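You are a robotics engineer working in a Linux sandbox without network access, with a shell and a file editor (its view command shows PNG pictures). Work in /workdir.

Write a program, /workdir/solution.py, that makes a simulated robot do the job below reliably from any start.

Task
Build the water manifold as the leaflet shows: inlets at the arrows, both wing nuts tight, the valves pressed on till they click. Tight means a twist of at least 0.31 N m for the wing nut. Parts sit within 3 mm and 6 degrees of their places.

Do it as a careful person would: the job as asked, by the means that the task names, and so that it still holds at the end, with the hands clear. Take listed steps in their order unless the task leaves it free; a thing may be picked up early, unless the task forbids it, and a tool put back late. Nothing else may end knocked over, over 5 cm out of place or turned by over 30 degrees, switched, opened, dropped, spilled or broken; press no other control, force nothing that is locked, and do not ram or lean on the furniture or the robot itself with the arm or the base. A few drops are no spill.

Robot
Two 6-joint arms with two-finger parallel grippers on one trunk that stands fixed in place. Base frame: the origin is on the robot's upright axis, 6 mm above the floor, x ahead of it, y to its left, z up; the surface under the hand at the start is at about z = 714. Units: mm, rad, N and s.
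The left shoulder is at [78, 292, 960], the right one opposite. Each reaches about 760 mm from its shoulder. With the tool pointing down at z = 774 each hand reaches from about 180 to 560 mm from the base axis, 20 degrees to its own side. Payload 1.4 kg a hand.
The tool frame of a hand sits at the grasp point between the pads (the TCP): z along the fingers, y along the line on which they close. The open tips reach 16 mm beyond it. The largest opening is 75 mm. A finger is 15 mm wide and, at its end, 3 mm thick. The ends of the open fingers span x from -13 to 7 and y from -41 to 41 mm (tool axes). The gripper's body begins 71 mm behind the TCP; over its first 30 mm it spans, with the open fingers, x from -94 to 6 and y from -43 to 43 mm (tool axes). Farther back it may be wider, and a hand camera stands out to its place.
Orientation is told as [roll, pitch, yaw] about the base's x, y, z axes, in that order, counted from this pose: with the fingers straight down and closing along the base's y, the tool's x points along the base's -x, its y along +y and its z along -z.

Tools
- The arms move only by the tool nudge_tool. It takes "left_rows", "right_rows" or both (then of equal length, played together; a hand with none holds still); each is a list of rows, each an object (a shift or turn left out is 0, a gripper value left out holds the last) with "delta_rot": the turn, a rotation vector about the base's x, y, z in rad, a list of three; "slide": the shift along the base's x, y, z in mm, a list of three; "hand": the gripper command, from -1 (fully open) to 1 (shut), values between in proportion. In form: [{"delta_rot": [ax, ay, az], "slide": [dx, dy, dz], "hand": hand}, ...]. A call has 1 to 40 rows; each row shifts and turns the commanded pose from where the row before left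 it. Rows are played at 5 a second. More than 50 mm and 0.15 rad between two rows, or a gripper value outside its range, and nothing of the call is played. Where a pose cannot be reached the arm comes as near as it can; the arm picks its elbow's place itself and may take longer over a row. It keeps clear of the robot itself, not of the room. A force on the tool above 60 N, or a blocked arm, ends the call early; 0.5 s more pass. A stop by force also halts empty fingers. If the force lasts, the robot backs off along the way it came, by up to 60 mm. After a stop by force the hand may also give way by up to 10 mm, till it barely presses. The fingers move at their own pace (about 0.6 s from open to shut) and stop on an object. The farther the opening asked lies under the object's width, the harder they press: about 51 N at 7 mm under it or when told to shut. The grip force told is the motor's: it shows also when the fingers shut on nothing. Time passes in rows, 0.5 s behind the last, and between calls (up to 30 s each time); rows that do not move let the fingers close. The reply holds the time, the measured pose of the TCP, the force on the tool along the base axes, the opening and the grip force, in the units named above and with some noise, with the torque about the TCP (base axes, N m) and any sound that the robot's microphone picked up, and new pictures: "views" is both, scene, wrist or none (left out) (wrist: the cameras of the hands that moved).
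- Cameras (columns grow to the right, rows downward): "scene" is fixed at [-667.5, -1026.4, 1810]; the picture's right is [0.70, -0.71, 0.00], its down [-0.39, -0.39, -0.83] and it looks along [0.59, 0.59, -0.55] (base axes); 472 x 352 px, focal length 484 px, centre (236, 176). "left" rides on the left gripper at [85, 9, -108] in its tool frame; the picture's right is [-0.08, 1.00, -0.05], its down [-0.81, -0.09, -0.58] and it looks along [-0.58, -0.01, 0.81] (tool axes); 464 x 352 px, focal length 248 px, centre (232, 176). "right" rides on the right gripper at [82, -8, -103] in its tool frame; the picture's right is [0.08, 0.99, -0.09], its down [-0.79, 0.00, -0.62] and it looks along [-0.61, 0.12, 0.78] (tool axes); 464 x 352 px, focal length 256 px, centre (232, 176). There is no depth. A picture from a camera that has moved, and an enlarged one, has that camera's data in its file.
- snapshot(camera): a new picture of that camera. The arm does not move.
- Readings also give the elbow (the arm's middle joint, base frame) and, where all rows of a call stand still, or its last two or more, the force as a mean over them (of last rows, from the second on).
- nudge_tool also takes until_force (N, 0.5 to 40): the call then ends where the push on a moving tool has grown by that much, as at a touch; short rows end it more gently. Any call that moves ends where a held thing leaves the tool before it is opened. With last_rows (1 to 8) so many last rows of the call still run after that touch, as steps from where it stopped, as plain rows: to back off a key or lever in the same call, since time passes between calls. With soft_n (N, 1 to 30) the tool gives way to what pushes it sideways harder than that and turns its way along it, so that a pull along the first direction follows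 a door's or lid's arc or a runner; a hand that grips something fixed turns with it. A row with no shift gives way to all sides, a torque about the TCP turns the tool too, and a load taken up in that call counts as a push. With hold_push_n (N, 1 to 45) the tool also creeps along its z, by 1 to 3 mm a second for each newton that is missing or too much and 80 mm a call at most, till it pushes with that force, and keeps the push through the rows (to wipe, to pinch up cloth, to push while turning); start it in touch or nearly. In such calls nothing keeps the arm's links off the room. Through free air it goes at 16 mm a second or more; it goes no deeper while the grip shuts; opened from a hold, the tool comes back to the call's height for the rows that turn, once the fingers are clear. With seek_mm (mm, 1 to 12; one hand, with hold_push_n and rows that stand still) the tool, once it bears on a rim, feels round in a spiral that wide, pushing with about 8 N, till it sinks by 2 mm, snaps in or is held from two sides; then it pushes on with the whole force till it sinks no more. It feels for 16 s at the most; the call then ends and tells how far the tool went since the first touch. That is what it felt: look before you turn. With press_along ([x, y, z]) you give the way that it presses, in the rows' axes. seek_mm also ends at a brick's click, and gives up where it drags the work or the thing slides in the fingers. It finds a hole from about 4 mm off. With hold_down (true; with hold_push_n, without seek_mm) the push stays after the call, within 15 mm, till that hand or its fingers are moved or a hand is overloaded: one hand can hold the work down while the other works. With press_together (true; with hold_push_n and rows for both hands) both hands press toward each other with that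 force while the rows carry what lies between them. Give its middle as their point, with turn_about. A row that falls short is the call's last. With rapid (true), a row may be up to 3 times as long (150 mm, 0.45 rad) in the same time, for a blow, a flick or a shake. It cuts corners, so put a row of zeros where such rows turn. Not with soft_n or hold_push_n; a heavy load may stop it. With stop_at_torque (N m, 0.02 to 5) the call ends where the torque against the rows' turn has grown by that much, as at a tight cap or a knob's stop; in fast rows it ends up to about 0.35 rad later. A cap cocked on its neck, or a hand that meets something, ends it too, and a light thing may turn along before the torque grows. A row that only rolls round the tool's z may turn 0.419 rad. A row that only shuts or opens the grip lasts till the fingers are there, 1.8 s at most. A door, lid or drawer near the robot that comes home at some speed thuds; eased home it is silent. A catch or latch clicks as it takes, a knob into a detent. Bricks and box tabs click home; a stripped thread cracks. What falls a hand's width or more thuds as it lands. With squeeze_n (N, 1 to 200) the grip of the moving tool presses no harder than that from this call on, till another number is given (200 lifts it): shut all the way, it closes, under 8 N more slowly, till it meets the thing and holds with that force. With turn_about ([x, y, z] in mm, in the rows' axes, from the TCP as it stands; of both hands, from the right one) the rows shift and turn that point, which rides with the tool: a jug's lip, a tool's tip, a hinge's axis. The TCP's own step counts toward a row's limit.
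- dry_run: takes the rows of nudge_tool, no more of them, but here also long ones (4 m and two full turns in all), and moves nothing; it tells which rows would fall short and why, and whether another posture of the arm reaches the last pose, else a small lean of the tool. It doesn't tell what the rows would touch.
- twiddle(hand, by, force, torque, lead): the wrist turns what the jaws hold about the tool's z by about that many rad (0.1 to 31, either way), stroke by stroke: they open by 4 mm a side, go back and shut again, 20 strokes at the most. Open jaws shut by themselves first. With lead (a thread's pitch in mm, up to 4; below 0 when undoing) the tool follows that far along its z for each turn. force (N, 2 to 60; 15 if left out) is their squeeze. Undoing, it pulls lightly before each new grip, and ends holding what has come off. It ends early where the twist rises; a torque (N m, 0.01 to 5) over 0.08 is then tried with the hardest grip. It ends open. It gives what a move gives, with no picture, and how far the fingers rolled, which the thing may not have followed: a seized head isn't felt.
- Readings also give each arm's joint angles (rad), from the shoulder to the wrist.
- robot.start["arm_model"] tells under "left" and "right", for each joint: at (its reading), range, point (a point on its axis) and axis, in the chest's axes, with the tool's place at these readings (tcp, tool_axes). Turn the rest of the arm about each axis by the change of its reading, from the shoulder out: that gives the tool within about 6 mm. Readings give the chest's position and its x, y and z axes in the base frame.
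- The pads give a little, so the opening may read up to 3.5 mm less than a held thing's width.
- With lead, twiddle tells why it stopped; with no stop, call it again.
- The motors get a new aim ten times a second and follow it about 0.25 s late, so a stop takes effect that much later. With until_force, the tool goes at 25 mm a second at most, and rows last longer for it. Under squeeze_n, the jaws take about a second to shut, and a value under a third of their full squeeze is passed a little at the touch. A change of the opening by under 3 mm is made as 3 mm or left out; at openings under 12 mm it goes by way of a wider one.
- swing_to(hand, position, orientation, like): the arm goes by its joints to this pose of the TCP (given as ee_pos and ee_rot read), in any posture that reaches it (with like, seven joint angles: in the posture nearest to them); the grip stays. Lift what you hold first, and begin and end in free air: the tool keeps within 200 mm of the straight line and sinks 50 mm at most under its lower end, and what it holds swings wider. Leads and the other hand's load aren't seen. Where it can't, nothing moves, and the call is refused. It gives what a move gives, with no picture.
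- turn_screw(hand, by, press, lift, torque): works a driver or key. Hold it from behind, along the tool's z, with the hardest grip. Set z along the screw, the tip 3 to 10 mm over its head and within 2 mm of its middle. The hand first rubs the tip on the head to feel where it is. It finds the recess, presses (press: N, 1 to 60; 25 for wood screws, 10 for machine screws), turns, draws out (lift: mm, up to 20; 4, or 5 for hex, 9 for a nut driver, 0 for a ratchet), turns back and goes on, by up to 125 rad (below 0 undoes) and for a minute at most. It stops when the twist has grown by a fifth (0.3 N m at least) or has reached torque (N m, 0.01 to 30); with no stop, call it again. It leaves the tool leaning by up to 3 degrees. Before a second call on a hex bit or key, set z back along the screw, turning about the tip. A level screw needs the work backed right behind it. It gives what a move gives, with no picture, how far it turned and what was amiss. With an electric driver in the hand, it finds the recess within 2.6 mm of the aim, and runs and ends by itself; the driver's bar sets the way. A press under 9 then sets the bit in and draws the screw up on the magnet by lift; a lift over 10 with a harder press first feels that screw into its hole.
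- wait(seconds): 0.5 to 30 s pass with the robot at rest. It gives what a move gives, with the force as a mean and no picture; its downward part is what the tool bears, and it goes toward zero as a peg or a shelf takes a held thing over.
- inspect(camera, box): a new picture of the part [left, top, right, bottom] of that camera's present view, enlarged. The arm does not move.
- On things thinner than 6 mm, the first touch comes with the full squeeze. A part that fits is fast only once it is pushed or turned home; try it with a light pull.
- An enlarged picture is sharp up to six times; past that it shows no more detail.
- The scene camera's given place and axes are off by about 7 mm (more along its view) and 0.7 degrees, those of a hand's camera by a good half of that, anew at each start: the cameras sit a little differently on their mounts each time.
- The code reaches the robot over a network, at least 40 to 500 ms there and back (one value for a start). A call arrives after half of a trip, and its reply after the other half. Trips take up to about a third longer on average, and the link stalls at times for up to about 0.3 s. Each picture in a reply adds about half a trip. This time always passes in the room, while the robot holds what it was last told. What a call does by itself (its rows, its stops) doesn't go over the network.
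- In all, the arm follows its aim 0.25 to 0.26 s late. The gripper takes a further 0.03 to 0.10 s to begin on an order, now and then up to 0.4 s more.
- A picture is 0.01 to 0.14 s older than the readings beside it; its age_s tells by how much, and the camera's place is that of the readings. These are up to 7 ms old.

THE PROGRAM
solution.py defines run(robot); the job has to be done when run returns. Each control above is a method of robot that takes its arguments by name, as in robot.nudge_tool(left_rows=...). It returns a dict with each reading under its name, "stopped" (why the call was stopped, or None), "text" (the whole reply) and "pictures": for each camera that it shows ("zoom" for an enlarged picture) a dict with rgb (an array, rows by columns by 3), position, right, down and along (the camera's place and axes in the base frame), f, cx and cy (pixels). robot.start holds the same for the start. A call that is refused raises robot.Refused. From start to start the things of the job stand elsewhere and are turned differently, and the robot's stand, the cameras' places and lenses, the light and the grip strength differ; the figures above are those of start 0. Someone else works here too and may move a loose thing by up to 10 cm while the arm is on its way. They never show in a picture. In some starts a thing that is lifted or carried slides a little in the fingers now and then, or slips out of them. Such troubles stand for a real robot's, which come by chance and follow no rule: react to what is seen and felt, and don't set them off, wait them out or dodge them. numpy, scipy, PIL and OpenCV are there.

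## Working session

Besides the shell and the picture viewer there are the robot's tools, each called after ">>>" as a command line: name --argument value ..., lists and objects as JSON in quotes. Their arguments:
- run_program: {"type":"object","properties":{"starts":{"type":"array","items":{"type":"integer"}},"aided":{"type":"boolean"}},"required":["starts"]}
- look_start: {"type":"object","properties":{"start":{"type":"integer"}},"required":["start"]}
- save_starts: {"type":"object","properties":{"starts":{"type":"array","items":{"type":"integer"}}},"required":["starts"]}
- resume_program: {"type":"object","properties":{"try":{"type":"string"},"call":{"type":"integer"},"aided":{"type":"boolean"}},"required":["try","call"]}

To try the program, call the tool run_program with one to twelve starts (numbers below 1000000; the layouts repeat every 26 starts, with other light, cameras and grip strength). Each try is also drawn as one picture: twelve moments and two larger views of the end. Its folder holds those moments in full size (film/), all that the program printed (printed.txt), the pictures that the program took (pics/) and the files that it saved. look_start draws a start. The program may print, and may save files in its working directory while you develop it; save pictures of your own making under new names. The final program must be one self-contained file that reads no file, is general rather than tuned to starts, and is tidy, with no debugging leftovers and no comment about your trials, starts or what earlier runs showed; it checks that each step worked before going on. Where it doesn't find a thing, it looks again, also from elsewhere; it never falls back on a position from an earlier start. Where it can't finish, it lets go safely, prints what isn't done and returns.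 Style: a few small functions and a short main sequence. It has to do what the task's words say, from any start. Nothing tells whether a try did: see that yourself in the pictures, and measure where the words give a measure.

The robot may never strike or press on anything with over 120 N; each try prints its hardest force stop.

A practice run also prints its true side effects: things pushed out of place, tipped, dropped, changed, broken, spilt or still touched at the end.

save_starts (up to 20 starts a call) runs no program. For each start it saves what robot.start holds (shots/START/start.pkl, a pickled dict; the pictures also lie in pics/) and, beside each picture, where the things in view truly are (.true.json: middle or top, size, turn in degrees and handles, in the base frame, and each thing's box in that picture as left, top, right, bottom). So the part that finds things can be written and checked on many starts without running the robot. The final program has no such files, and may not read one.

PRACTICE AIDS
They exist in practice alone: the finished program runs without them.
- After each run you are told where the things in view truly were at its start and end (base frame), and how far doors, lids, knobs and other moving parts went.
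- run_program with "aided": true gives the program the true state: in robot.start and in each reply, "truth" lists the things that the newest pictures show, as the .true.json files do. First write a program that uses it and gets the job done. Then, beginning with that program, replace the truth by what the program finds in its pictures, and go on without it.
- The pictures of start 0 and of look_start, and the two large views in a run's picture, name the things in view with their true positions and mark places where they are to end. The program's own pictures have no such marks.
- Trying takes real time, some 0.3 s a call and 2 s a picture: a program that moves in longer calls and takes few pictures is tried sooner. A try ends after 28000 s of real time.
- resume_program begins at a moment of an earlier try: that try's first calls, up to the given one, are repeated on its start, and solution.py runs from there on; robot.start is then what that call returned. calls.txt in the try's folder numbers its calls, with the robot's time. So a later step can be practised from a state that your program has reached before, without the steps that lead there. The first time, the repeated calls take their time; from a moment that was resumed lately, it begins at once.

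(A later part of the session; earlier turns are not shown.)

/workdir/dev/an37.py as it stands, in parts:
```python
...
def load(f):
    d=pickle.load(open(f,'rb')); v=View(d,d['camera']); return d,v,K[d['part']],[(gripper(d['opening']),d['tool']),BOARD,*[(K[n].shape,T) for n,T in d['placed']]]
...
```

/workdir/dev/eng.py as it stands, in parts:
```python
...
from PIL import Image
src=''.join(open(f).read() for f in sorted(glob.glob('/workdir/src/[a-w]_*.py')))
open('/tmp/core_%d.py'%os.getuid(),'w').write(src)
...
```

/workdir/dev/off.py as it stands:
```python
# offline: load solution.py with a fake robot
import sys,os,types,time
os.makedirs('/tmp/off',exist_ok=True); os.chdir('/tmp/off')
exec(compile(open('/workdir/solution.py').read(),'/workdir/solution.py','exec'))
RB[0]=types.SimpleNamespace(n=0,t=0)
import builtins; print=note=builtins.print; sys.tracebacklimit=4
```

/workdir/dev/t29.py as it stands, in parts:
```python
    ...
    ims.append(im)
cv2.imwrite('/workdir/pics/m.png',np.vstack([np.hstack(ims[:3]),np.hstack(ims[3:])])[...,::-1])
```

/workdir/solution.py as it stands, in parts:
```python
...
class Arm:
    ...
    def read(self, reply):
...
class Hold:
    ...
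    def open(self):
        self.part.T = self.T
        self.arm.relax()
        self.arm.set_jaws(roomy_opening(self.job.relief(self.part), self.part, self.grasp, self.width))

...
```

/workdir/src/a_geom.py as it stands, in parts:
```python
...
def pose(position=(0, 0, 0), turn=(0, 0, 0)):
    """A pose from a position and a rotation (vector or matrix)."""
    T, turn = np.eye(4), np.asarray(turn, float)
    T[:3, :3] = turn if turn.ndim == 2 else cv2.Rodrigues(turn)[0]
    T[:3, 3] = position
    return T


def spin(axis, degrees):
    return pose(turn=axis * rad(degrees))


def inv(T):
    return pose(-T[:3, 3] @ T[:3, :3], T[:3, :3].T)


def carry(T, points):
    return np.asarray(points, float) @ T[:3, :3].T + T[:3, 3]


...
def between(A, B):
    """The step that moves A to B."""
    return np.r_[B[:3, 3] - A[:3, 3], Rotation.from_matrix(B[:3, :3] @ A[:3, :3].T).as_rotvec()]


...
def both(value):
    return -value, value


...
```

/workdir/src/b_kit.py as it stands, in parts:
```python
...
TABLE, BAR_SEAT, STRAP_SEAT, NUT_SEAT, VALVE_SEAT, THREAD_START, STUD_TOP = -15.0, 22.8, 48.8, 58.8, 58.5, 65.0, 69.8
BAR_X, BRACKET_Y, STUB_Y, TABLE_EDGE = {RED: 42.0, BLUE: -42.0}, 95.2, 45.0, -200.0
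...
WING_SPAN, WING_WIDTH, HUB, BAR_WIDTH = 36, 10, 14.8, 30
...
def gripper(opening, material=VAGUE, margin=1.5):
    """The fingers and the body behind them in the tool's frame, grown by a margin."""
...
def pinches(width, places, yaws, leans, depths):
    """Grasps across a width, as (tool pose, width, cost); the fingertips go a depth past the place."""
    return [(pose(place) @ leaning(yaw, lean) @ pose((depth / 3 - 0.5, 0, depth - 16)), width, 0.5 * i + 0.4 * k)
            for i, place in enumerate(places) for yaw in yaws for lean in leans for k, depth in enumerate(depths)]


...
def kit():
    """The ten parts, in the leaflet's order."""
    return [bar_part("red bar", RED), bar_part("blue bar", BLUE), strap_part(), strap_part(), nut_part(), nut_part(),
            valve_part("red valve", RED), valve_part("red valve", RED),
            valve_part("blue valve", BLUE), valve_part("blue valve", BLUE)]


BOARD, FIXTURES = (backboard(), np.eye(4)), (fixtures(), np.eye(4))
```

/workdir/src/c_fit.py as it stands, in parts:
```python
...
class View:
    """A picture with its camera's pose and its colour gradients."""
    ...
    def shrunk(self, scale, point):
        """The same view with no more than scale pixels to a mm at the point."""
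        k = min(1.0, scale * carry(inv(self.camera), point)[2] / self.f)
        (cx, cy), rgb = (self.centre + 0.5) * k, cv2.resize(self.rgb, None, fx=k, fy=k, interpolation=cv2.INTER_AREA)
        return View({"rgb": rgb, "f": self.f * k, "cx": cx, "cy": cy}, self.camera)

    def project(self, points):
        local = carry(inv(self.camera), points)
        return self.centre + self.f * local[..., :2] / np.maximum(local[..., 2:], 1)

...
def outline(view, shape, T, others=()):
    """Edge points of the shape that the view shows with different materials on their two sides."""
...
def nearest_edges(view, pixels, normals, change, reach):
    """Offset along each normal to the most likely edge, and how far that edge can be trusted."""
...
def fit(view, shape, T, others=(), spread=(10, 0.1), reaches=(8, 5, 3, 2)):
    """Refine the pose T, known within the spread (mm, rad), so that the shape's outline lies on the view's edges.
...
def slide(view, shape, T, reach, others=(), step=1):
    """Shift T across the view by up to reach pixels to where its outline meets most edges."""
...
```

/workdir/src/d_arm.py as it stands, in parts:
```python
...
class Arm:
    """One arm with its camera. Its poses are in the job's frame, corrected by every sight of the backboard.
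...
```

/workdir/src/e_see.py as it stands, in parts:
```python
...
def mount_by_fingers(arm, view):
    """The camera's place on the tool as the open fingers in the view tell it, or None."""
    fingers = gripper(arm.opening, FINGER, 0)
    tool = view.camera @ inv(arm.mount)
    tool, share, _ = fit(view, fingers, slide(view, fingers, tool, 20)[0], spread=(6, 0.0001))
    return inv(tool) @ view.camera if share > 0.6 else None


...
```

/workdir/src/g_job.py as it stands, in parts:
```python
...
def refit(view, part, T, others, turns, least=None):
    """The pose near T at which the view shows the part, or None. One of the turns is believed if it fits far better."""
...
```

>>> run_program --starts '[1041,2083,3125,4167,5209,6250,7297,8326,9375,10419,11461,12505]'

```text
start 1041: the program ran to its end; ended at 2185 s after 1150 calls; force stops 0; side effects: none; picture: runs/056_start1041/film.png
truly, at the start (base frame, mm): red manifold bar middle [489.0, 123.0, 750.0], turned -177.0 degrees; blue manifold bar middle [512.0, -286.0, 750.0], turned -177.0 degrees; clamp strap middle [530.0, 195.0, 740.0], turned 81.0 degrees; clamp strap middle [560.0, -341.0, 740.0], turned -95.0 degrees; wing nut middle [422.0, 320.0, 719.0], turned 93.0 degrees; wing nut middle [393.0, -363.0, 734.0], turned -30.0 degrees; red valve middle [503.0, 277.0, 736.0], turned 57.0 degrees; red valve middle [559.0, 305.0, 725.0], turned 126.0 degrees; blue valve middle [552.0, -384.0, 754.0], turned -70.0 degrees; blue valve middle [610.0, -380.0, 754.0], turned -99.0 degrees; work light middle [266.0, -767.0, 881.0], turned -41.0 degrees
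truly, at the end (base frame, mm): red manifold bar middle [542.0, -72.0, 773.0], turned -87.0 degrees; blue manifold bar middle [458.0, -76.0, 773.0], turned -87.0 degrees; clamp strap middle [496.0, 13.0, 780.0], turned 93.0 degrees; clamp strap middle [507.0, -177.0, 780.0], turned -87.0 degrees; wing nut middle [495.0, 13.0, 795.0], turned -42.0 degrees; wing nut middle [506.0, -177.0, 795.0], turned -88.0 degrees; red valve middle [540.0, -125.0, 811.0], turned -86.0 degrees; red valve middle [535.0, -35.0, 811.0], turned -87.0 degrees; blue valve middle [456.0, -129.0, 811.0], turned -87.0 degrees; blue valve middle [451.0, -40.0, 811.0], turned -87.0 degrees
truly, parts that move: work light switch turns from -25 (shut) to 25 (open) degrees: 25 at the start, 25 to 25 on the way, 25 at the end
The manifold is built: both wing nuts are tight and all four valves have clicked.

start 2083: the program ran to its end; ended at 2473 s after 1205 calls; force stops 0; side effects: none; picture: runs/056_start2083/film.png
truly, at the start (base frame, mm): red manifold bar middle [511.0, 264.0, 760.0], turned -174.0 degrees; blue manifold bar middle [555.0, -144.0, 760.0], turned -174.0 degrees; clamp strap middle [531.0, 322.0, 749.0], turned 98.0 degrees; clamp strap middle [601.0, -193.0, 749.0], turned 90.0 degrees; wing nut middle [416.0, 373.0, 743.0], turned 152.0 degrees; wing nut middle [529.0, -248.0, 743.0], turned -143.0 degrees; red valve middle [537.0, 442.0, 732.0], turned -85.0 degrees; red valve middle [585.0, 450.0, 739.0], turned 107.0 degrees; blue valve middle [603.0, -230.0, 763.0], turned -80.0 degrees; blue valve middle [739.0, -262.0, 731.0], turned 163.0 degrees; work light middle [334.0, -637.0, 890.0], turned -38.0 degrees; manifold backboard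 middle [533.0, 60.0, 771.0], turned -84.0 degrees; manifold job board middle [533.0, 60.0, 734.0], turned -84.0 degrees
truly, at the end (base frame, mm): red manifold bar middle [573.0, 72.0, 783.0], turned -84.0 degrees; blue manifold bar middle [489.0, 63.0, 783.0], turned -84.0 degrees; clamp strap middle [521.0, 154.0, 790.0], turned 96.0 degrees; clamp strap middle [542.0, -35.0, 790.0], turned 96.0 degrees; wing nut middle [522.0, 153.0, 804.0], turned -35.0 degrees; wing nut middle [542.0, -36.0, 804.0], turned -104.0 degrees; red valve middle [564.0, 108.0, 820.0], turned -84.0 degrees; red valve middle [574.0, 19.0, 820.0], turned -84.0 degrees; blue valve middle [490.0, 10.0, 820.0], turned -83.0 degrees; blue valve middle [480.0, 100.0, 820.0], turned -85.0 degrees; work light battery middle [250.0, -748.0, 1036.0], turned -38.0 degrees; work light middle [334.0, -637.0, 890.0], turned -38.0 degrees
truly, parts that move: work light switch turns from -25 (shut) to 25 (open) degrees: 25 at the start, 25 to 25 on the way, 25 at the end
The manifold is built: both wing nuts are tight and all four valves have clicked.

start 3125: the program ran to its end; ended at 2520 s after 1180 calls; force stops 0; side effects: none; picture: runs/056_start3125/film.png
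truly, at the start (base frame, mm): red manifold bar middle [520.0, 107.0, 765.0], turned 179.0 degrees; blue manifold bar middle [511.0, -303.0, 765.0], turned 179.0 degrees; clamp strap middle [567.0, 155.0, 755.0], turned 81.0 degrees; clamp strap middle [555.0, -361.0, 755.0], turned -77.0 degrees; wing nut middle [454.0, 213.0, 749.0], turned 8.0 degrees; wing nut middle [425.0, -355.0, 749.0], turned 127.0 degrees; red valve middle [496.0, 300.0, 737.0], turned 175.0 degrees; red valve middle [584.0, 226.0, 752.0], turned 178.0 degrees; blue valve middle [549.0, -398.0, 769.0], turned -77.0 degrees; blue valve middle [662.0, -408.0, 742.0], turned -14.0 degrees; work light middle [229.0, -764.0, 895.0], turned -45.0 degrees; manifold backboard middle [516.0, -98.0, 776.0], turned -91.0 degrees; manifold job board middle [516.0, -98.0, 739.0], turned -91.0 degrees
truly, at the end (base frame, mm): red manifold bar middle [558.0, -91.0, 788.0], turned -91.0 degrees; blue manifold bar middle [474.0, -90.0, 788.0], turned -91.0 degrees; clamp strap middle [518.0, -3.0, 795.0], turned 89.0 degrees; clamp strap middle [514.0, -194.0, 795.0], turned -91.0 degrees; wing nut middle [518.0, -4.0, 810.0], turned -94.0 degrees; wing nut middle [514.0, -194.0, 810.0], turned 12.0 degrees; red valve middle [554.0, -53.0, 826.0], turned -93.0 degrees; red valve middle [552.0, -143.0, 826.0], turned -92.0 degrees; blue valve middle [468.0, -142.0, 826.0], turned -92.0 degrees; blue valve middle [470.0, -52.0, 826.0], turned -91.0 degrees
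A red valve slipped from the fingers; looking for it.
A red valve slipped from the fingers; looking for it.
A blue valve slipped from the fingers; looking for it.
The manifold is built: both wing nuts are tight and all four valves have clicked.

start 4167: the program ran to its end; ended at 3480 s after 1693 calls; force stops 0; side effects: none; picture: runs/056_start4167/film.png
truly, at the start (base frame, mm): red manifold bar middle [528.0, 140.0, 756.0], turned -175.0 degrees; blue manifold bar middle [564.0, -269.0, 756.0], turned -175.0 degrees; clamp strap middle [565.0, 219.0, 742.0], turned 129.0 degrees; clamp strap middle [618.0, -311.0, 745.0], turned 96.0 degrees; wing nut middle [424.0, 259.0, 739.0], turned -111.0 degrees; wing nut middle [487.0, -331.0, 739.0], turned -171.0 degrees; red valve middle [484.0, 338.0, 727.0], turned 159.0 degrees; red valve middle [553.0, 375.0, 727.0], turned -87.0 degrees; blue valve middle [585.0, -402.0, 759.0], turned -70.0 degrees; blue valve middle [686.0, -447.0, 727.0], turned -86.0 degrees; work light middle [333.0, -757.0, 886.0], turned -39.0 degrees
truly, at the end (base frame, mm): red manifold bar middle [588.0, -55.0, 779.0], turned -85.0 degrees; blue manifold bar middle [504.0, -60.0, 779.0], turned -86.0 degrees; clamp strap middle [539.0, 29.0, 786.0], turned 95.0 degrees; clamp strap middle [555.0, -160.0, 786.0], turned 94.0 degrees; wing nut middle [539.0, 29.0, 800.0], turned 90.0 degrees; wing nut middle [555.0, -160.0, 800.0], turned -19.0 degrees; red valve middle [580.0, -18.0, 816.0], turned -86.0 degrees; red valve middle [587.0, -108.0, 816.0], turned -84.0 degrees; blue valve middle [504.0, -114.0, 816.0], turned -84.0 degrees; blue valve middle [497.0, -24.0, 816.0], turned -85.0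 degrees; work light switch middle [320.0, -774.0, 1064.0], turned to 25.0 degrees (shut -25.0, open 25.0)
truly, parts that move: work light switch turns from -25 (shut) to 25 (open) degrees: 25 at the start, 25 to 25 on the way, 25 at the end
The manifold is built: both wing nuts are tight and all four valves have clicked.

start 5209: the program ran to its end; ended at 2366 s after 1134 calls; force stops 0; side effects: none; picture: runs/056_start5209/film.png
truly, at the start (base frame, mm): red manifold bar middle [526.0, -217.0, 750.0], turned -178.0 degrees; blue manifold bar middle [512.0, 192.0, 750.0], turned -178.0 degrees; clamp strap middle [533.0, 255.0, 739.0], turned 102.0 degrees; clamp strap middle [573.0, -273.0, 739.0], turned -88.0 degrees; wing nut middle [424.0, 332.0, 734.0], turned -91.0 degrees; wing nut middle [496.0, -351.0, 736.0], turned -147.0 degrees; red valve middle [532.0, 387.0, 721.0], turned -52.0 degrees; red valve middle [596.0, 371.0, 721.0], turned -112.0 degrees; blue valve middle [560.0, -333.0, 753.0], turned -88.0 degrees; blue valve middle [668.0, -328.0, 733.0], turned 36.0 degrees; work light middle [269.0, -693.0, 880.0], turned -42.0 degrees; manifold backboard middle [519.0, -12.0, 761.0], turned -88.0 degrees; manifold job board middle [519.0, -12.0, 724.0], turned -88.0 degrees
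truly, at the end (base frame, mm): red manifold bar middle [561.0, -5.0, 772.0], turned -88.0 degrees; blue manifold bar middle [477.0, -7.0, 772.0], turned -88.0 degrees; clamp strap middle [517.0, 82.0, 780.0], turned 92.0 degrees; clamp strap middle [522.0, -108.0, 780.0], turned -88.0 degrees; wing nut middle [516.0, 82.0, 794.0], turned -51.0 degrees; wing nut middle [522.0, -108.0, 794.0], turned 78.0 degrees; red valve middle [555.0, 32.0, 810.0], turned -89.0 degrees; red valve middle [558.0, -58.0, 810.0], turned -89.0 degrees; blue valve middle [473.0, -60.0, 810.0], turned -88.0 degrees; blue valve middle [471.0, 30.0, 810.0], turned -89.0 degrees; work light switch middle [255.0, -709.0, 1058.0], turned to 25.0 degrees (shut -25.0, open 25.0); work light middle [269.0, -693.0, 880.0], turned -42.0 degrees
truly, parts that move: work light switch turns from -25 (shut) to 25 (open) degrees: 25 at the start, 25 to 25 on the way, 25 at the end
The manifold is built: both wing nuts are tight and all four valves have clicked.

start 6250: the program ran to its end; ended at 2297 s after 1208 calls; force stops 0; side effects: none; picture: runs/056_start6250/film.png
truly, at the start (base frame, mm): red manifold bar middle [516.0, 119.0, 753.0], turned 177.0 degrees; blue manifold bar middle [495.0, -290.0, 753.0], turned 177.0 degrees; clamp strap middle [561.0, 164.0, 743.0], turned 95.0 degrees; clamp strap middle [516.0, -347.0, 743.0], turned 89.0 degrees; wing nut middle [460.0, 258.0, 737.0], turned 101.0 degrees; wing nut middle [418.0, -329.0, 737.0], turned 164.0 degrees; red valve middle [553.0, 214.0, 741.0], turned 54.0 degrees; red valve middle [599.0, 304.0, 725.0], turned 151.0 degrees; blue valve middle [515.0, -424.0, 757.0], turned -104.0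 degrees; blue valve middle [588.0, -396.0, 757.0], turned -83.0 degrees; manifold backboard middle [506.0, -86.0, 765.0], turned -93.0 degrees; manifold job board middle [506.0, -86.0, 727.0], turned -93.0 degrees
truly, at the end (base frame, mm): red manifold bar middle [544.0, -80.0, 776.0], turned -93.0 degrees; blue manifold bar middle [461.0, -76.0, 776.0], turned -93.0 degrees; clamp strap middle [507.0, 9.0, 784.0], turned 87.0 degrees; clamp strap middle [497.0, -181.0, 784.0], turned 87.0 degrees; wing nut middle [506.0, 9.0, 798.0], turned -57.0 degrees; wing nut middle [498.0, -181.0, 798.0], turned -26.0 degrees; red valve middle [541.0, -43.0, 814.0], turned -93.0 degrees; red valve middle [537.0, -133.0, 814.0], turned -93.0 degrees; blue valve middle [453.0, -129.0, 814.0], turned -92.0 degrees; blue valve middle [458.0, -39.0, 814.0], turned -93.0 degrees
truly, parts that move: work light switch turns from -25 (shut) to 25 (open) degrees: 25 at the start, 25 to 25 on the way, 25 at the end
A red bar slipped from the fingers; looking for it.
A wing nut slipped from the fingers; looking for it.
The manifold is built: both wing nuts are tight and all four valves have clicked.

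start 7297: the program ran to its end; ended at 2536 s after 1187 calls; force stops 0; side effects: none; picture: runs/056_start7297/film.png
truly, at the start (base frame, mm): red manifold bar middle [525.0, -258.0, 761.0], turned 175.0 degrees; blue manifold bar middle [545.0, 151.0, 761.0], turned 173.0 degrees; clamp strap middle [606.0, 198.0, 751.0], turned 80.0 degrees; clamp strap middle [568.0, -312.0, 751.0], turned -98.0 degrees; red valve middle [538.0, 261.0, 750.0], turned -150.0 degrees; red valve middle [654.0, 237.0, 748.0], turned 10.0 degrees; blue valve middle [515.0, -381.0, 765.0], turned -111.0 degrees; blue valve middle [614.0, -384.0, 765.0], turned -95.0 degrees; work light middle [210.0, -697.0, 891.0], turned -49.0 degrees; work light battery middle [106.0, -789.0, 1038.0], turned -49.0 degrees
truly, at the end (base frame, mm): red manifold bar middle [587.0, -50.0, 784.0], turned -96.0 degrees; blue manifold bar middle [503.0, -41.0, 784.0], turned -95.0 degrees; clamp strap middle [553.0, 41.0, 791.0], turned 84.0 degrees; clamp strap middle [536.0, -149.0, 791.0], turned -96.0 degrees; wing nut middle [554.0, 41.0, 806.0], turned -148.0 degrees; wing nut middle [535.0, -148.0, 806.0], turned -12.0 degrees; red valve middle [577.0, -103.0, 822.0], turned -95.0 degrees; red valve middle [586.0, -13.0, 822.0], turned -96.0 degrees; blue valve middle [502.0, -4.0, 822.0], turned -95.0 degrees; work light battery middle [106.0, -789.0, 1038.0], turned -49.0 degrees; work light middle [210.0, -697.0, 891.0], turned -49.0 degrees
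truly, parts that move: work light switch turns from -25 (shut) to 25 (open) degrees: 25 at the start, 25 to 25 on the way, 25 at the end
The manifold is built: both wing nuts are tight and all four valves have clicked.

start 8326: the program ran to its end; ended at 2401 s after 1122 calls; force stops 0; side effects: none; picture: runs/056_start8326/film.png
truly, at the start (base frame, mm): red manifold bar middle [410.0, 222.0, 752.0], turned -175.0 degrees; blue manifold bar middle [444.0, -186.0, 752.0], turned -175.0 degrees; clamp strap middle [446.0, 275.0, 742.0], turned -76.0 degrees; clamp strap middle [500.0, -228.0, 742.0], turned 96.0 degrees; wing nut middle [287.0, 323.0, 736.0], turned -103.0 degrees; wing nut middle [394.0, -252.0, 736.0], turned 143.0 degrees; red valve middle [411.0, 325.0, 739.0], turned 37.0 degrees; red valve middle [500.0, 403.0, 725.0], turned -77.0 degrees; blue valve middle [499.0, -283.0, 756.0], turned -64.0 degrees; blue valve middle [536.0, -386.0, 724.0], turned 73.0 degrees; manifold backboard middle [427.0, 18.0, 764.0], turned -85.0 degrees; manifold job board middle [427.0, 18.0, 726.0], turned -85.0 degrees; work light middle [209.0, -673.0, 883.0], turned -39.0 degrees; work light battery middle [123.0, -783.0, 1029.0], turned -39.0 degrees; manifold leaflet middle [681.0, 152.0, 847.0], turned -85.0 degrees
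truly, at the end (base frame, mm): red manifold bar middle [469.0, 29.0, 775.0], turned -85.0 degrees; blue manifold bar middle [385.0, 24.0, 775.0], turned -85.0 degrees; clamp strap middle [421.0, 113.0, 783.0], turned -86.0 degrees; clamp strap middle [436.0, -76.0, 783.0], turned 94.0 degrees; wing nut middle [420.0, 113.0, 797.0], turned 14.0 degrees; wing nut middle [435.0, -76.0, 797.0], turned 83.0 degrees; red valve middle [468.0, -24.0, 813.0], turned -85.0 degrees; red valve middle [461.0, 65.0, 813.0], turned -87.0 degrees; blue valve middle [384.0, -29.0, 813.0], turned -86.0 degrees; blue valve middle [377.0, 60.0, 813.0], turned -85.0 degrees; work light battery middle [123.0, -783.0, 1029.0], turned -39.0 degrees; work light middle [209.0, -673.0, 883.0], turned -39.0 degrees
A wing nut slipped from the fingers; looking for it.
A wing nut slipped from the fingers; looking for it.
The manifold is built: both wing nuts are tight and all four valves have clicked.

start 9375: the program ran to its end; ended at 2357 s after 1258 calls; force stops 0; side effects: none; picture: runs/056_start9375/film.png
truly, at the start (base frame, mm): red manifold bar middle [483.0, 174.0, 758.0], turned -178.0 degrees; blue manifold bar middle [498.0, -236.0, 758.0], turned -178.0 degrees; clamp strap middle [524.0, 257.0, 744.0], turned 85.0 degrees; clamp strap middle [549.0, -304.0, 747.0], turned 89.0 degrees; wing nut middle [474.0, 344.0, 727.0], turned -7.0 degrees; wing nut middle [414.0, -331.0, 742.0], turned -161.0 degrees; red valve middle [536.0, 356.0, 730.0], turned -135.0 degrees; red valve middle [622.0, 357.0, 729.0], turned -104.0 degrees; blue valve middle [533.0, -352.0, 761.0], turned -88.0 degrees; blue valve middle [611.0, -375.0, 748.0],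 turned -142.0 degrees; manifold backboard middle [491.0, -31.0, 769.0], turned -88.0 degrees; work light middle [243.0, -712.0, 888.0], turned -42.0 degrees; manifold job board middle [491.0, -31.0, 732.0], turned -88.0 degrees
truly, at the end (base frame, mm): red manifold bar middle [532.0, -21.0, 781.0], turned -88.0 degrees; blue manifold bar middle [448.0, -25.0, 781.0], turned -88.0 degrees; clamp strap middle [488.0, 63.0, 788.0], turned 92.0 degrees; clamp strap middle [494.0, -127.0, 788.0], turned 92.0 degrees; wing nut middle [487.0, 63.0, 803.0], turned 172.0 degrees; wing nut middle [494.0, -127.0, 803.0], turned 103.0 degrees; red valve middle [526.0, 16.0, 818.0], turned -87.0 degrees; red valve middle [529.0, -74.0, 818.0], turned -87.0 degrees; blue valve middle [442.0, 11.0, 818.0], turned -87.0 degrees; work light middle [243.0, -712.0, 888.0], turned -42.0 degrees
The manifold is built: both wing nuts are tight and all four valves have clicked.

start 10419: the program ran to its end; ended at 2179 s after 1040 calls; force stops 0; side effects: none; picture: runs/056_start10419/film.png
truly, at the start (base frame, mm): red manifold bar middle [454.0, 276.0, 768.0], turned -178.0 degrees; blue manifold bar middle [467.0, -133.0, 768.0], turned -178.0 degrees; clamp strap middle [500.0, 349.0, 758.0], turned 100.0 degrees; clamp strap middle [514.0, -189.0, 758.0], turned -88.0 degrees; wing nut middle [382.0, 461.0, 737.0], turned -119.0 degrees; wing nut middle [360.0, -199.0, 752.0], turned 145.0 degrees; red valve middle [402.0, 372.0, 755.0], turned -135.0 degrees; red valve middle [467.0, 491.0, 740.0], turned 27.0 degrees; blue valve middle [472.0, -245.0, 772.0], turned -97.0 degrees; blue valve middle [590.0, -300.0, 748.0], turned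 -50.0 degrees; manifold backboard middle [460.0, 71.0, 779.0], turned -88.0 degrees; manifold job board middle [460.0, 71.0, 742.0], turned -88.0 degrees; work light middle [209.0, -608.0, 898.0], turned -42.0 degrees
truly, at the end (base frame, mm): red manifold bar middle [501.0, 82.0, 791.0], turned -88.0 degrees; blue manifold bar middle [417.0, 79.0, 791.0], turned -88.0 degrees; clamp strap middle [456.0, 167.0, 799.0], turned 92.0 degrees; clamp strap middle [461.0, -23.0, 798.0], turned -88.0 degrees; wing nut middle [449.0, 108.0, 767.0], turned -126.0 degrees; wing nut middle [462.0, -23.0, 813.0], turned -10.0 degrees; red valve middle [467.0, 491.0, 740.0], turned 27.0 degrees; blue valve middle [472.0, -245.0, 772.0], turned -97.0 degrees; blue valve middle [591.0, -303.0, 747.0], turned -49.0 degrees; work light middle [209.0, -608.0, 898.0], turned -42.0 degrees
Stopped: a wing nut was not found. Not fitted: wing nut, red valve, red valve, blue valve, blue valve

start 11461: the program ran to its end; ended at 2443 s after 1110 calls; force stops 0; side effects: none; picture: runs/056_start11461/film.png
truly, at the start (base frame, mm): red manifold bar middle [469.0, -320.0, 756.0], turned 1.0 degrees; blue manifold bar middle [460.0, 90.0, 756.0], turned 1.0 degrees; clamp strap middle [509.0, 140.0, 746.0], turned -97.0 degrees; clamp strap middle [515.0, -376.0, 746.0], turned -89.0 degrees; wing nut middle [383.0, 276.0, 725.0], turned 180.0 degrees; wing nut middle [406.0, -399.0, 740.0], turned -141.0 degrees; red valve middle [490.0, 270.0, 728.0], turned 82.0 degrees; red valve middle [564.0, 270.0, 729.0], turned -47.0 degrees; blue valve middle [496.0, -407.0, 760.0], turned -100.0 degrees; blue valve middle [595.0, -492.0, 735.0],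 turned -31.0 degrees; work light middle [207.0, -792.0, 887.0], turned -43.0 degrees
truly, at the end (base frame, mm): red manifold bar middle [507.0, -107.0, 779.0], turned -89.0 degrees; blue manifold bar middle [423.0, -108.0, 779.0], turned -89.0 degrees; clamp strap middle [463.0, -20.0, 787.0], turned -89.0 degrees; clamp strap middle [468.0, -210.0, 787.0], turned -89.0 degrees; wing nut middle [467.0, -210.0, 801.0], turned -107.0 degrees; wing nut middle [463.0, -20.0, 801.0], turned 40.0 degrees; red valve middle [504.0, -160.0, 817.0], turned -86.0 degrees; red valve middle [502.0, -70.0, 817.0], turned -88.0 degrees; blue valve middle [419.0, -161.0, 817.0], turned -90.0 degrees; blue valve middle [417.0, -71.0, 817.0], turned -89.0 degrees
The manifold is built: both wing nuts are tight and all four valves have clicked.

start 12505: the program ran to its end; ended at 2078 s after 1062 calls; force stops 0; side effects: none; picture: runs/056_start12505/film.png
truly, at the start (base frame, mm): red manifold bar middle [451.0, 242.0, 767.0], turned -178.0 degrees; blue manifold bar middle [468.0, -167.0, 767.0], turned -178.0 degrees; clamp strap middle [491.0, 314.0, 753.0], turned -109.0 degrees; clamp strap middle [514.0, -217.0, 757.0], turned 84.0 degrees; wing nut middle [374.0, 310.0, 751.0], turned -174.0 degrees; wing nut middle [375.0, -251.0, 751.0], turned -34.0 degrees; red valve middle [430.0, 433.0, 739.0], turned -170.0 degrees; red valve middle [502.0, 423.0, 739.0], turned 107.0 degrees; blue valve middle [490.0, -273.0, 771.0], turned -79.0 degrees; blue valve middle [549.0, -275.0, 771.0], turned -107.0 degrees; work light middle [213.0, -644.0, 898.0], turned -42.0 degrees
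truly, at the end (base frame, mm): red manifold bar middle [502.0, 46.0, 790.0], turned -88.0 degrees; blue manifold bar middle [418.0, 45.0, 790.0], turned -88.0 degrees; clamp strap middle [457.0, 133.0, 798.0], turned -88.0 degrees; clamp strap middle [463.0, -57.0, 798.0], turned 92.0 degrees; wing nut middle [457.0, 132.0, 812.0], turned 74.0 degrees; wing nut middle [464.0, -57.0, 812.0], turned 61.0 degrees; red valve middle [496.0, 83.0, 828.0], turned -88.0 degrees; red valve middle [499.0, -7.0, 828.0], turned -89.0 degrees; blue valve middle [415.0, -8.0, 828.0], turned -88.0 degrees; blue valve middle [411.0, 82.0, 828.0], turned -88.0 degrees; work light middle [213.0, -644.0, 898.0], turned -42.0 degrees
The manifold is built: both wing nuts are tight and all four valves have clicked.
```

```bash
cd /workdir && cp solution.py old/solution_056.py; mkdir -p old/src_056 && cp src/*.py old/src_056/; python3 - <<'E'
import glob,json,os
fs=sorted(glob.glob('/workdir/runs/056_start10419/pics/*.png'),key=lambda f:int(os.path.basename(f).split('_')[0]))
out=[];last=None
for f in fs:
    n,k=os.path.basename(f)[:-4].split('_')
    if k!='zoom' and k!=last: out.append(n+k[0]); last=k
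print(len(fs),out)
print(open(fs[-1][:-4]+'.json').read()[:500])
E
```

```text
489 ['000s', '000l', '000r', '005l', '025r', '069l', '133r', '175l', '207r', '232l', '385r', '661l', '716r', '729l', '831r', '845l', '898r', '938l', '991r', '1031l', '1081r']
{"position": [487.0, -320.8, 972.8], "right": [-0.3825, 0.9235, -0.0292], "down": [0.4577, 0.2169, 0.8623], "along": [0.8027, 0.3164, -0.5057], "f": 733.1, "cx": -284.5, "cy": 457.8, "age_s": 0.023}
```

View /workdir/runs/056_start10419/film.png

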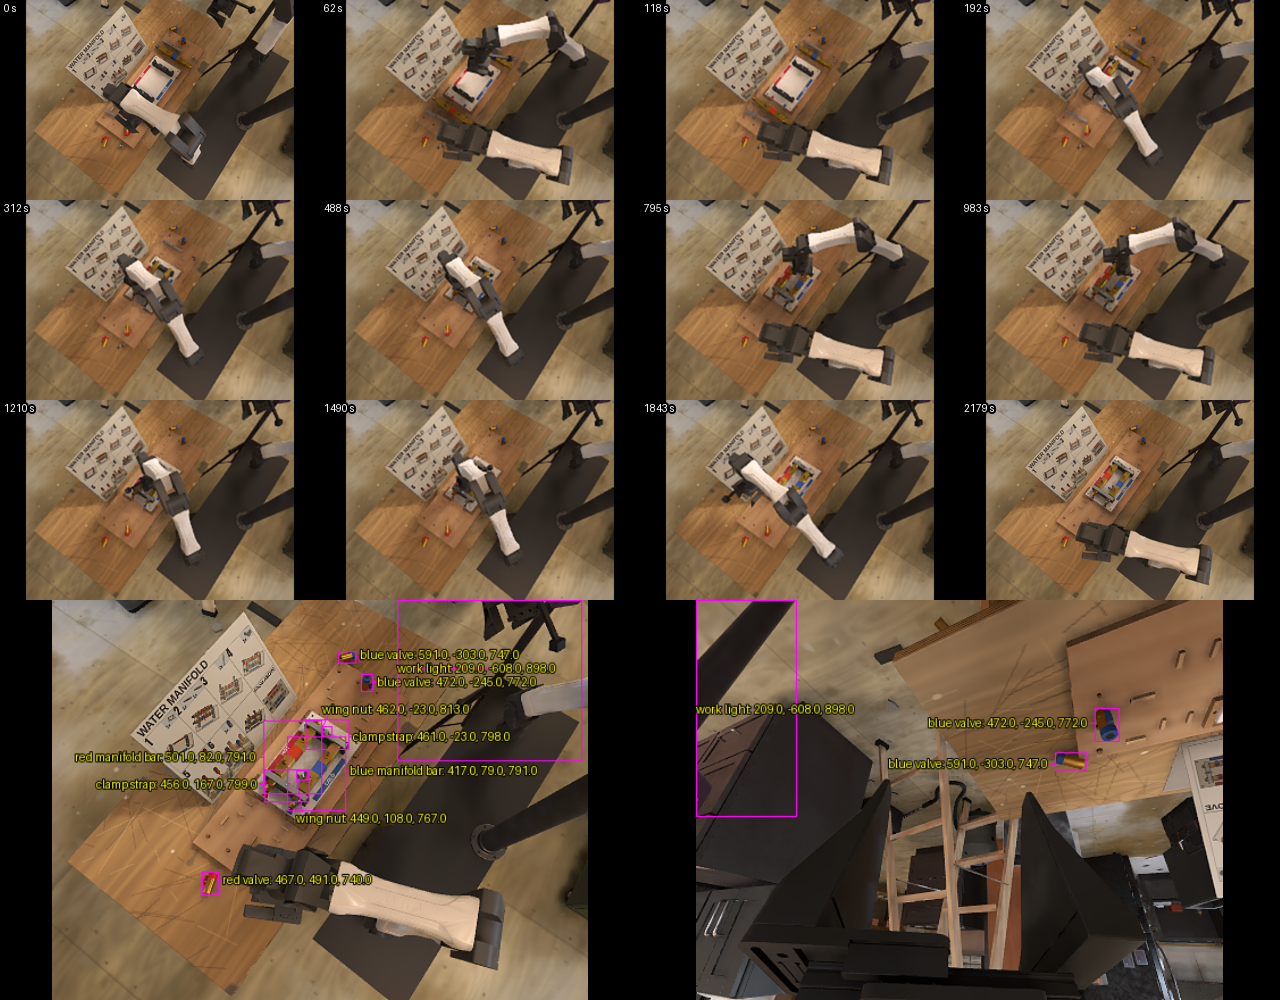

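```bash
cd /workdir && cat > mq.py <<'E'
import glob,cv2,numpy as np,os,sys
# mq.py RUN a b kind scale cols
run,a,b,kind,k,cols=sys.argv[1],int(sys.argv[2]),int(sys.argv[3]),sys.argv[4],float(sys.argv[5]),int(sys.argv[6])
N=lambda f:int(os.path.basename(f).split('_')[0])
fs=sorted([f for f in glob.glob('/workdir/runs/%s/pics/*.png'%run) if a<=N(f)<=b and (kind=='all' or ('zoom' in f)==(kind=='zoom'))],key=N)
ims=[cv2.putText(cv2.resize(cv2.imread(f),(int(464*k),int(352*k)),interpolation=cv2.INTER_AREA),str(N(f)),(2,12),0,.45,(0,255,255),1) for f in fs]
ims+=[ims[0]*0]*(-len(ims)%cols)
cv2.imwrite('/workdir/pics/m.png',np.vstack([np.hstack(ims[i:i+cols]) for i in range(0,len(ims),cols)])); print(len(fs))
E
python3 mq.py 056_start10419 655 830 zoom 0.28 10
```

```text
89
```

View /workdir/pics/m.png

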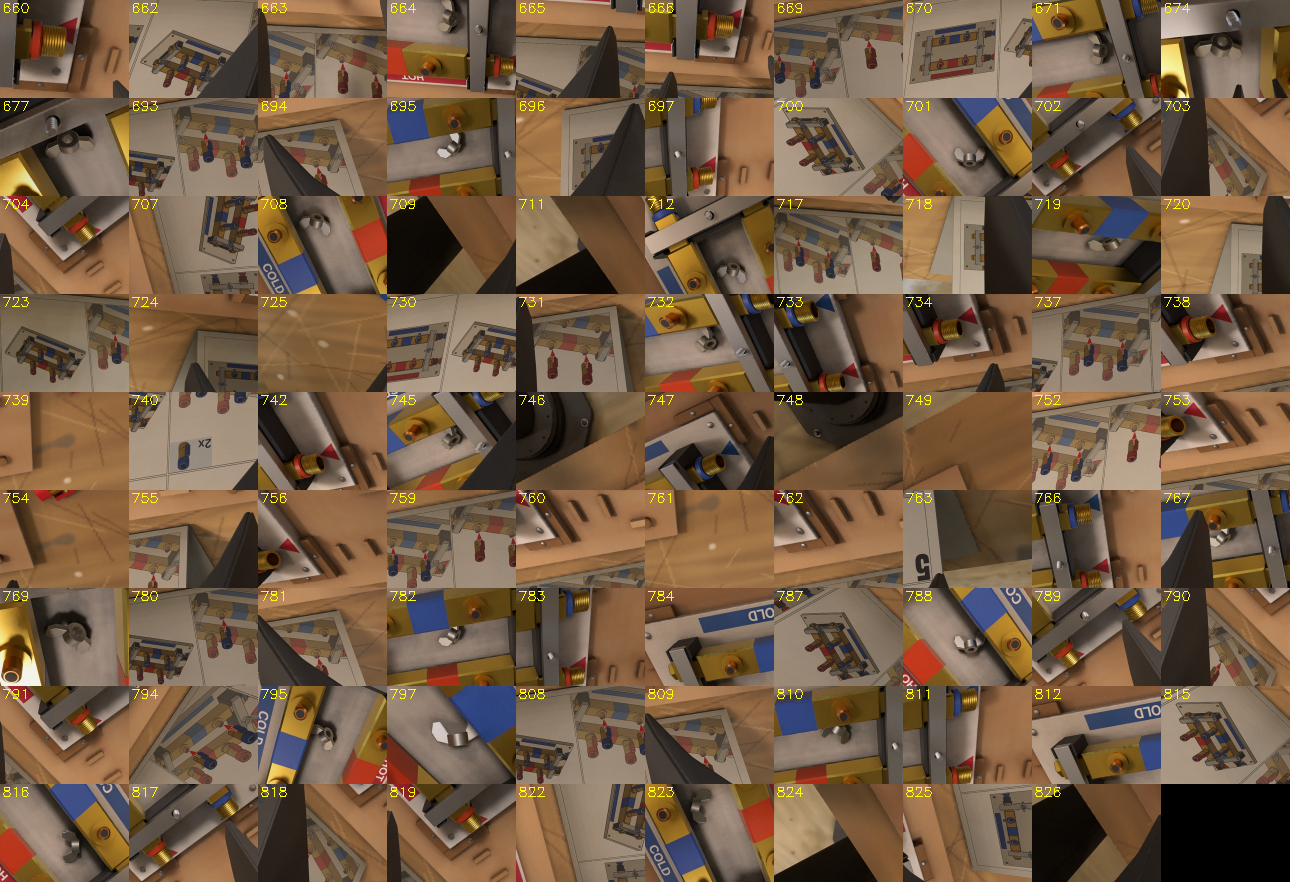

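```bash
cd /workdir && python3 mq.py 056_start10419 255 384 zoom 0.4 7
```

```text
18
```

View /workdir/pics/m.png

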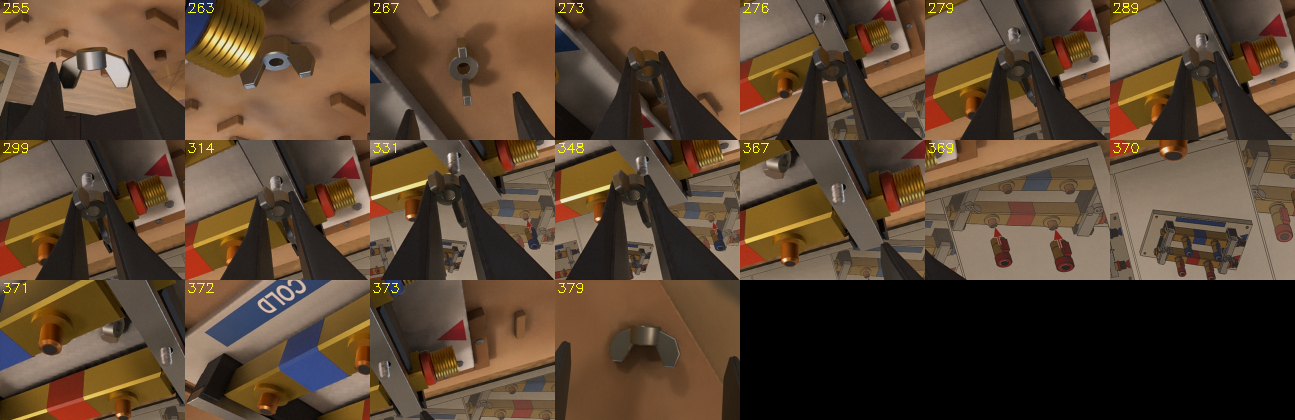

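```bash
cd /workdir && md5sum solution.py && python3 mq.py 056_start10419 277 350 zoom 0.9 3; python3 - <<'E'
import json,numpy as np,glob
for n in (273,276,279,289,299,314,331,348,367):
    d=json.load(open('/workdir/runs/056_start10419/pics/%d_zoom.json'%n)); print(n,d['position'],d['along'],d['f'],d['cx'],d['cy'])
E
```

```text
39b4e756308791e424d5e29636439540  solution.py
6
273 [349.1, 293.9, 907.8] [0.5671, -0.2845, -0.773] 704.3 204.6 134.7
276 [363.7, 190.3, 976.4] [0.6162, -0.2259, -0.7545] 704.1 204.7 134.7
279 [363.8, 185.8, 948.7] [0.6222, -0.2353, -0.7466] 704.1 204.7 134.7
289 [364.5, 186.5, 945.6] [0.6163, -0.2354, -0.7515] 704.1 204.7 134.7
299 [365.1, 187.7, 947.1] [0.6172, -0.2255, -0.7538] 704.1 204.7 134.7
314 [362.4, 185.7, 947.3] [0.6106, -0.2315, -0.7574] 704.1 204.7 134.7
331 [320.5, 206.1, 898.8] [0.8498, -0.352, -0.3923] 712.2 167.6 93.4
348 [314.9, 202.2, 901.0] [0.8435, -0.3568, -0.4016] 712.2 167.6 93.4
367 [313.9, 196.8, 928.4] [0.8279, -0.4038, -0.3893] 820.1 106.6 294.3
```

View /workdir/pics/m.png

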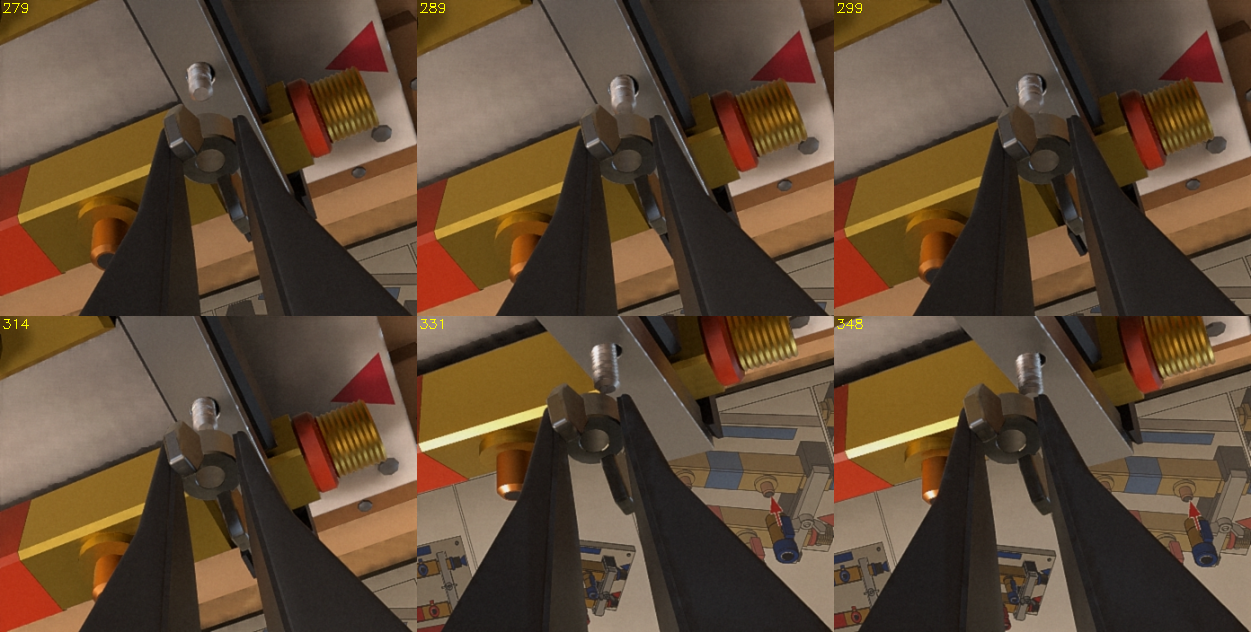

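>>> save_starts --starts '[10419]'

```text
shots/10419: start.pkl, pics/000_scene.true.json, pics/000_right.true.json, pics/000_left.true.json
```

```bash
cd /workdir && cat > dev/lib.py <<'E'
import glob,sys,pickle,json,os
exec(compile(''.join(open(f).read() for f in sorted(glob.glob('/workdir/src/[a-w]_*.py'))),'src','exec'))
sys.tracebacklimit=3
def show(T): return None if T is None else '[%s]'%' '.join('%.1f'%x for x in np.r_[T[:3,3],Rotation.from_matrix(T[:3,:3]).as_euler('xyz',degrees=True)])
def diff(A,B): return None if B is None else '[%s]'%' '.join('%.1f'%x for x in between(A,B)*[1,1,1,57.3,57.3,57.3])
def pic(run,name):
    d=json.load(open('/workdir/runs/%s/pics/%s.json'%(run,name))); d['rgb']=cv2.imread('/workdir/runs/%s/pics/%s.png'%(run,name))[...,::-1].copy()
    return d,pose(d['position'],Rotation.from_matrix(np.c_[d['right'],d['down'],d['along']]).as_matrix())
def draw(view,sh,T,others,name=''):
    im=((view.rgb/255.)**.6*255).astype(np.uint8)
    idx,px,nm,ch=outline(view,sh,T,others); off,tr=nearest_edges(view,px,nm,ch,3)
    for p,o,t in zip(px,off,tr): cv2.circle(im,tuple(np.round(p*16).astype(int)),12,(0,255,0) if abs(o)<2 and t>0.2 else (255,0,255),-1,cv2.LINE_AA,4)
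    c=np.clip(view.project(carry(T,9*Z)).astype(int),100,view.size-100); im=im[c[1]-100:c[1]+100,c[0]-100:c[0]+100].copy()
    return cv2.putText(im,name,(3,12),0,0.45,(255,255,0),1)[...,::-1]
def sheet(ims,cols):
    ims=ims+[ims[0]*0]*(-len(ims)%cols); cv2.imwrite('/workdir/pics/m.png',np.vstack([np.hstack(ims[i:i+cols]) for i in range(0,len(ims),cols)]))
E
cat > dev/t32.py <<'E'
exec(open('/workdir/dev/lib.py').read()); import types
R='056_start10419'; arm=Arm(types.SimpleNamespace(start=pickle.load(open('/workdir/shots/10419/start.pkl','rb'))),'left')
ms=[mount_by_fingers(arm,View(*pic(R,os.path.basename(f)[:-4]))) for f in sorted(glob.glob('/workdir/runs/%s/pics/0[01]?_left.png'%R))[1:7]]
arm.mount[:3,3]=np.median([m for m in ms if m is not None],0)[:3,3]
parts=kit(); nut=parts[4]; J=pose((459,72,744))@spin(Z,2)
placed=[(parts[0].shape,pose((42,0,BAR_SEAT))@spin(Z,90)),(parts[1].shape,pose((-42,0,BAR_SEAT))@spin(Z,90)),*[(parts[2].shape,pose((0,y,STRAP_SEAT))) for y in both(BRACKET_Y)]]
cases=[]
for n in (276,279,289,299,314,331,348):
    d,C=pic(R,'%d_left'%(n-1)); v=View(d,inv(J)@C); oth=[(gripper(14,margin=2),v.camera@inv(arm.mount)),*placed]
    best=max((fit(v,BOARD[0],slide(v,BOARD[0],pose((x,y,z)),30,oth,2)[0],oth,(20,.08),(14,8,4,3,2)) for x in (-15,15) for y in (-15,15) for z in (-12,12)),key=lambda f:f[1])
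    cam=inv(best[0])@v.camera; tool=cam@inv(arm.mount); print(n,'%.2f'%best[1],show(tool))
    cases.append((n,pic(R,'%d_zoom'%n)[0],cam,tool))
pickle.dump((cases,[(i,T) for i,(s,T) in zip((0,1,2,2),placed)]),open('/workdir/dev/c10419.pkl','wb'))
E
python3 dev/t32.py 2>&1 | tail; cat dev/an37.py | head -20; grep -h "refit nut" runs/054*/notes.txt | awk '{print $NF}' | sort -n | awk '{a[int($1*10)]++} END{for(i=0;i<=10;i++) printf "%d:%d ", i,a[i]}'
```

```text
276 0.59 [-0.7 100.3 132.7 179.9 0.7 164.6]
279 0.55 [-0.5 95.6 106.5 -179.6 1.5 164.5]
289 0.46 [-14.6 103.3 108.6 -176.1 11.5 164.5]
299 0.49 [-14.8 107.3 107.2 -175.4 11.5 164.8]
314 0.46 [-3.8 100.1 101.2 -177.0 2.3 164.5]
331 0.51 [-7.6 93.8 91.8 -176.9 26.2 162.1]
348 0.51 [-13.0 94.0 92.6 -177.3 25.6 162.0]
exec(open('/workdir/dev/off.py').read())
import glob,re
K={p.name:p for p in kit()}
def load(f):
    d=pickle.load(open(f,'rb')); v=View(d,d['camera']); return d,v,K[d['part']],[(gripper(d['opening']),d['tool']),BOARD,*[(K[n].shape,T) for n,T in d['placed']]]
def cases(runs,what):
    for r in runs:
      for dd in sorted(glob.glob('/workdir/runs/%s*'%r)):
        for l in open(dd+'/notes.txt'):
            m=re.match(r'#(\d+) \S+ refit .*%s \[.*\] d \[(.*)\]'%what,l)
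            if m: yield dd,int(m.group(1)),np.array(m.group(2).split(),float)
if __name__=='__main__':
  print([(w,int((K['wing nut'].widths==w).sum())) for w in set(K['wing nut'].widths.tolist())],len(K['red bar'].grasps))
  for dd,n,d in cases(['041'],'valve'):
    if np.linalg.norm(d[3:])>9: print(dd[-2:],n,int(np.linalg.norm(d[3:])),end='; ')
0:0 1:0 2:0 3:0 4:0 5:0 6:0 7:0 8:0 9:0 10:0 
```

```bash
cd /workdir && cat > dev/t33.py <<'E'
exec(open('/workdir/dev/lib.py').read())
cases,pl=pickle.load(open('/workdir/dev/c10419.pkl','rb')); parts=kit(); nut=parts[4]; placed=[(parts[i].shape,T) for i,T in pl]
g=pinches(HUB,[(0,0,5)],(0,),(0,),(3,))[0][0]; ims=[]; ims2=[]
for n,d,cam,tool in cases[1:]:
    if n in (289,299): cam,tool=cases[1][2:]
    v=View(d,cam); oth=[(gripper(14),tool),BOARD,*placed]; T=tool@inv(g); pads=g@pose(13*Z)
    piv=[pads@spin(Y,a)@inv(pads) for a in range(-24,25,8)]; out=[n]
    for turns,L in ((piv,ims),(piv+nut.turns,ims2)):
        S=refit(v,nut,T,oth,turns,0.01); sh=fit(v.shrunk(2,S[:3,3]),nut.shape,S,oth,(3,.1),(2,))[1]; out+=[diff(np.eye(4),inv(T)@S),'%.2f'%sh]; L.append(draw(v,nut.shape,S,oth,'%d %.2f'%(n,sh)))
    print(*out)
sheet(ims+ims2,6)
E
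python3 dev/t33.py 2>&1 | tail
```

```text
279 [4.0 -9.9 2.6 -1.1 -24.1 -4.2] 0.22 [1.4 -1.1 -3.3 -3.9 6.5 20.7] 0.85
289 [-1.7 -8.4 1.2 0.9 25.3 1.2] 0.35 [-0.1 -0.9 -1.3 -3.0 6.0 21.3] 0.75
299 [2.7 3.8 2.7 -6.9 15.1 -0.3] 0.56 [0.2 -0.7 -1.5 -2.6 5.5 21.6] 0.75
314 [-5.6 7.1 -3.5 -5.4 8.9 -4.7] 0.49 [0.8 0.3 -1.3 -3.6 3.2 14.0] 0.51
331 [1.3 3.5 0.2 0.3 -24.8 -3.0] 0.47 [1.2 -0.1 -1.2 -0.5 0.9 23.4] 0.71
348 [-5.8 2.1 -4.6 -1.2 -7.8 2.2] 0.36 [1.4 -0.3 -1.4 -1.3 0.9 22.9] 0.73
```

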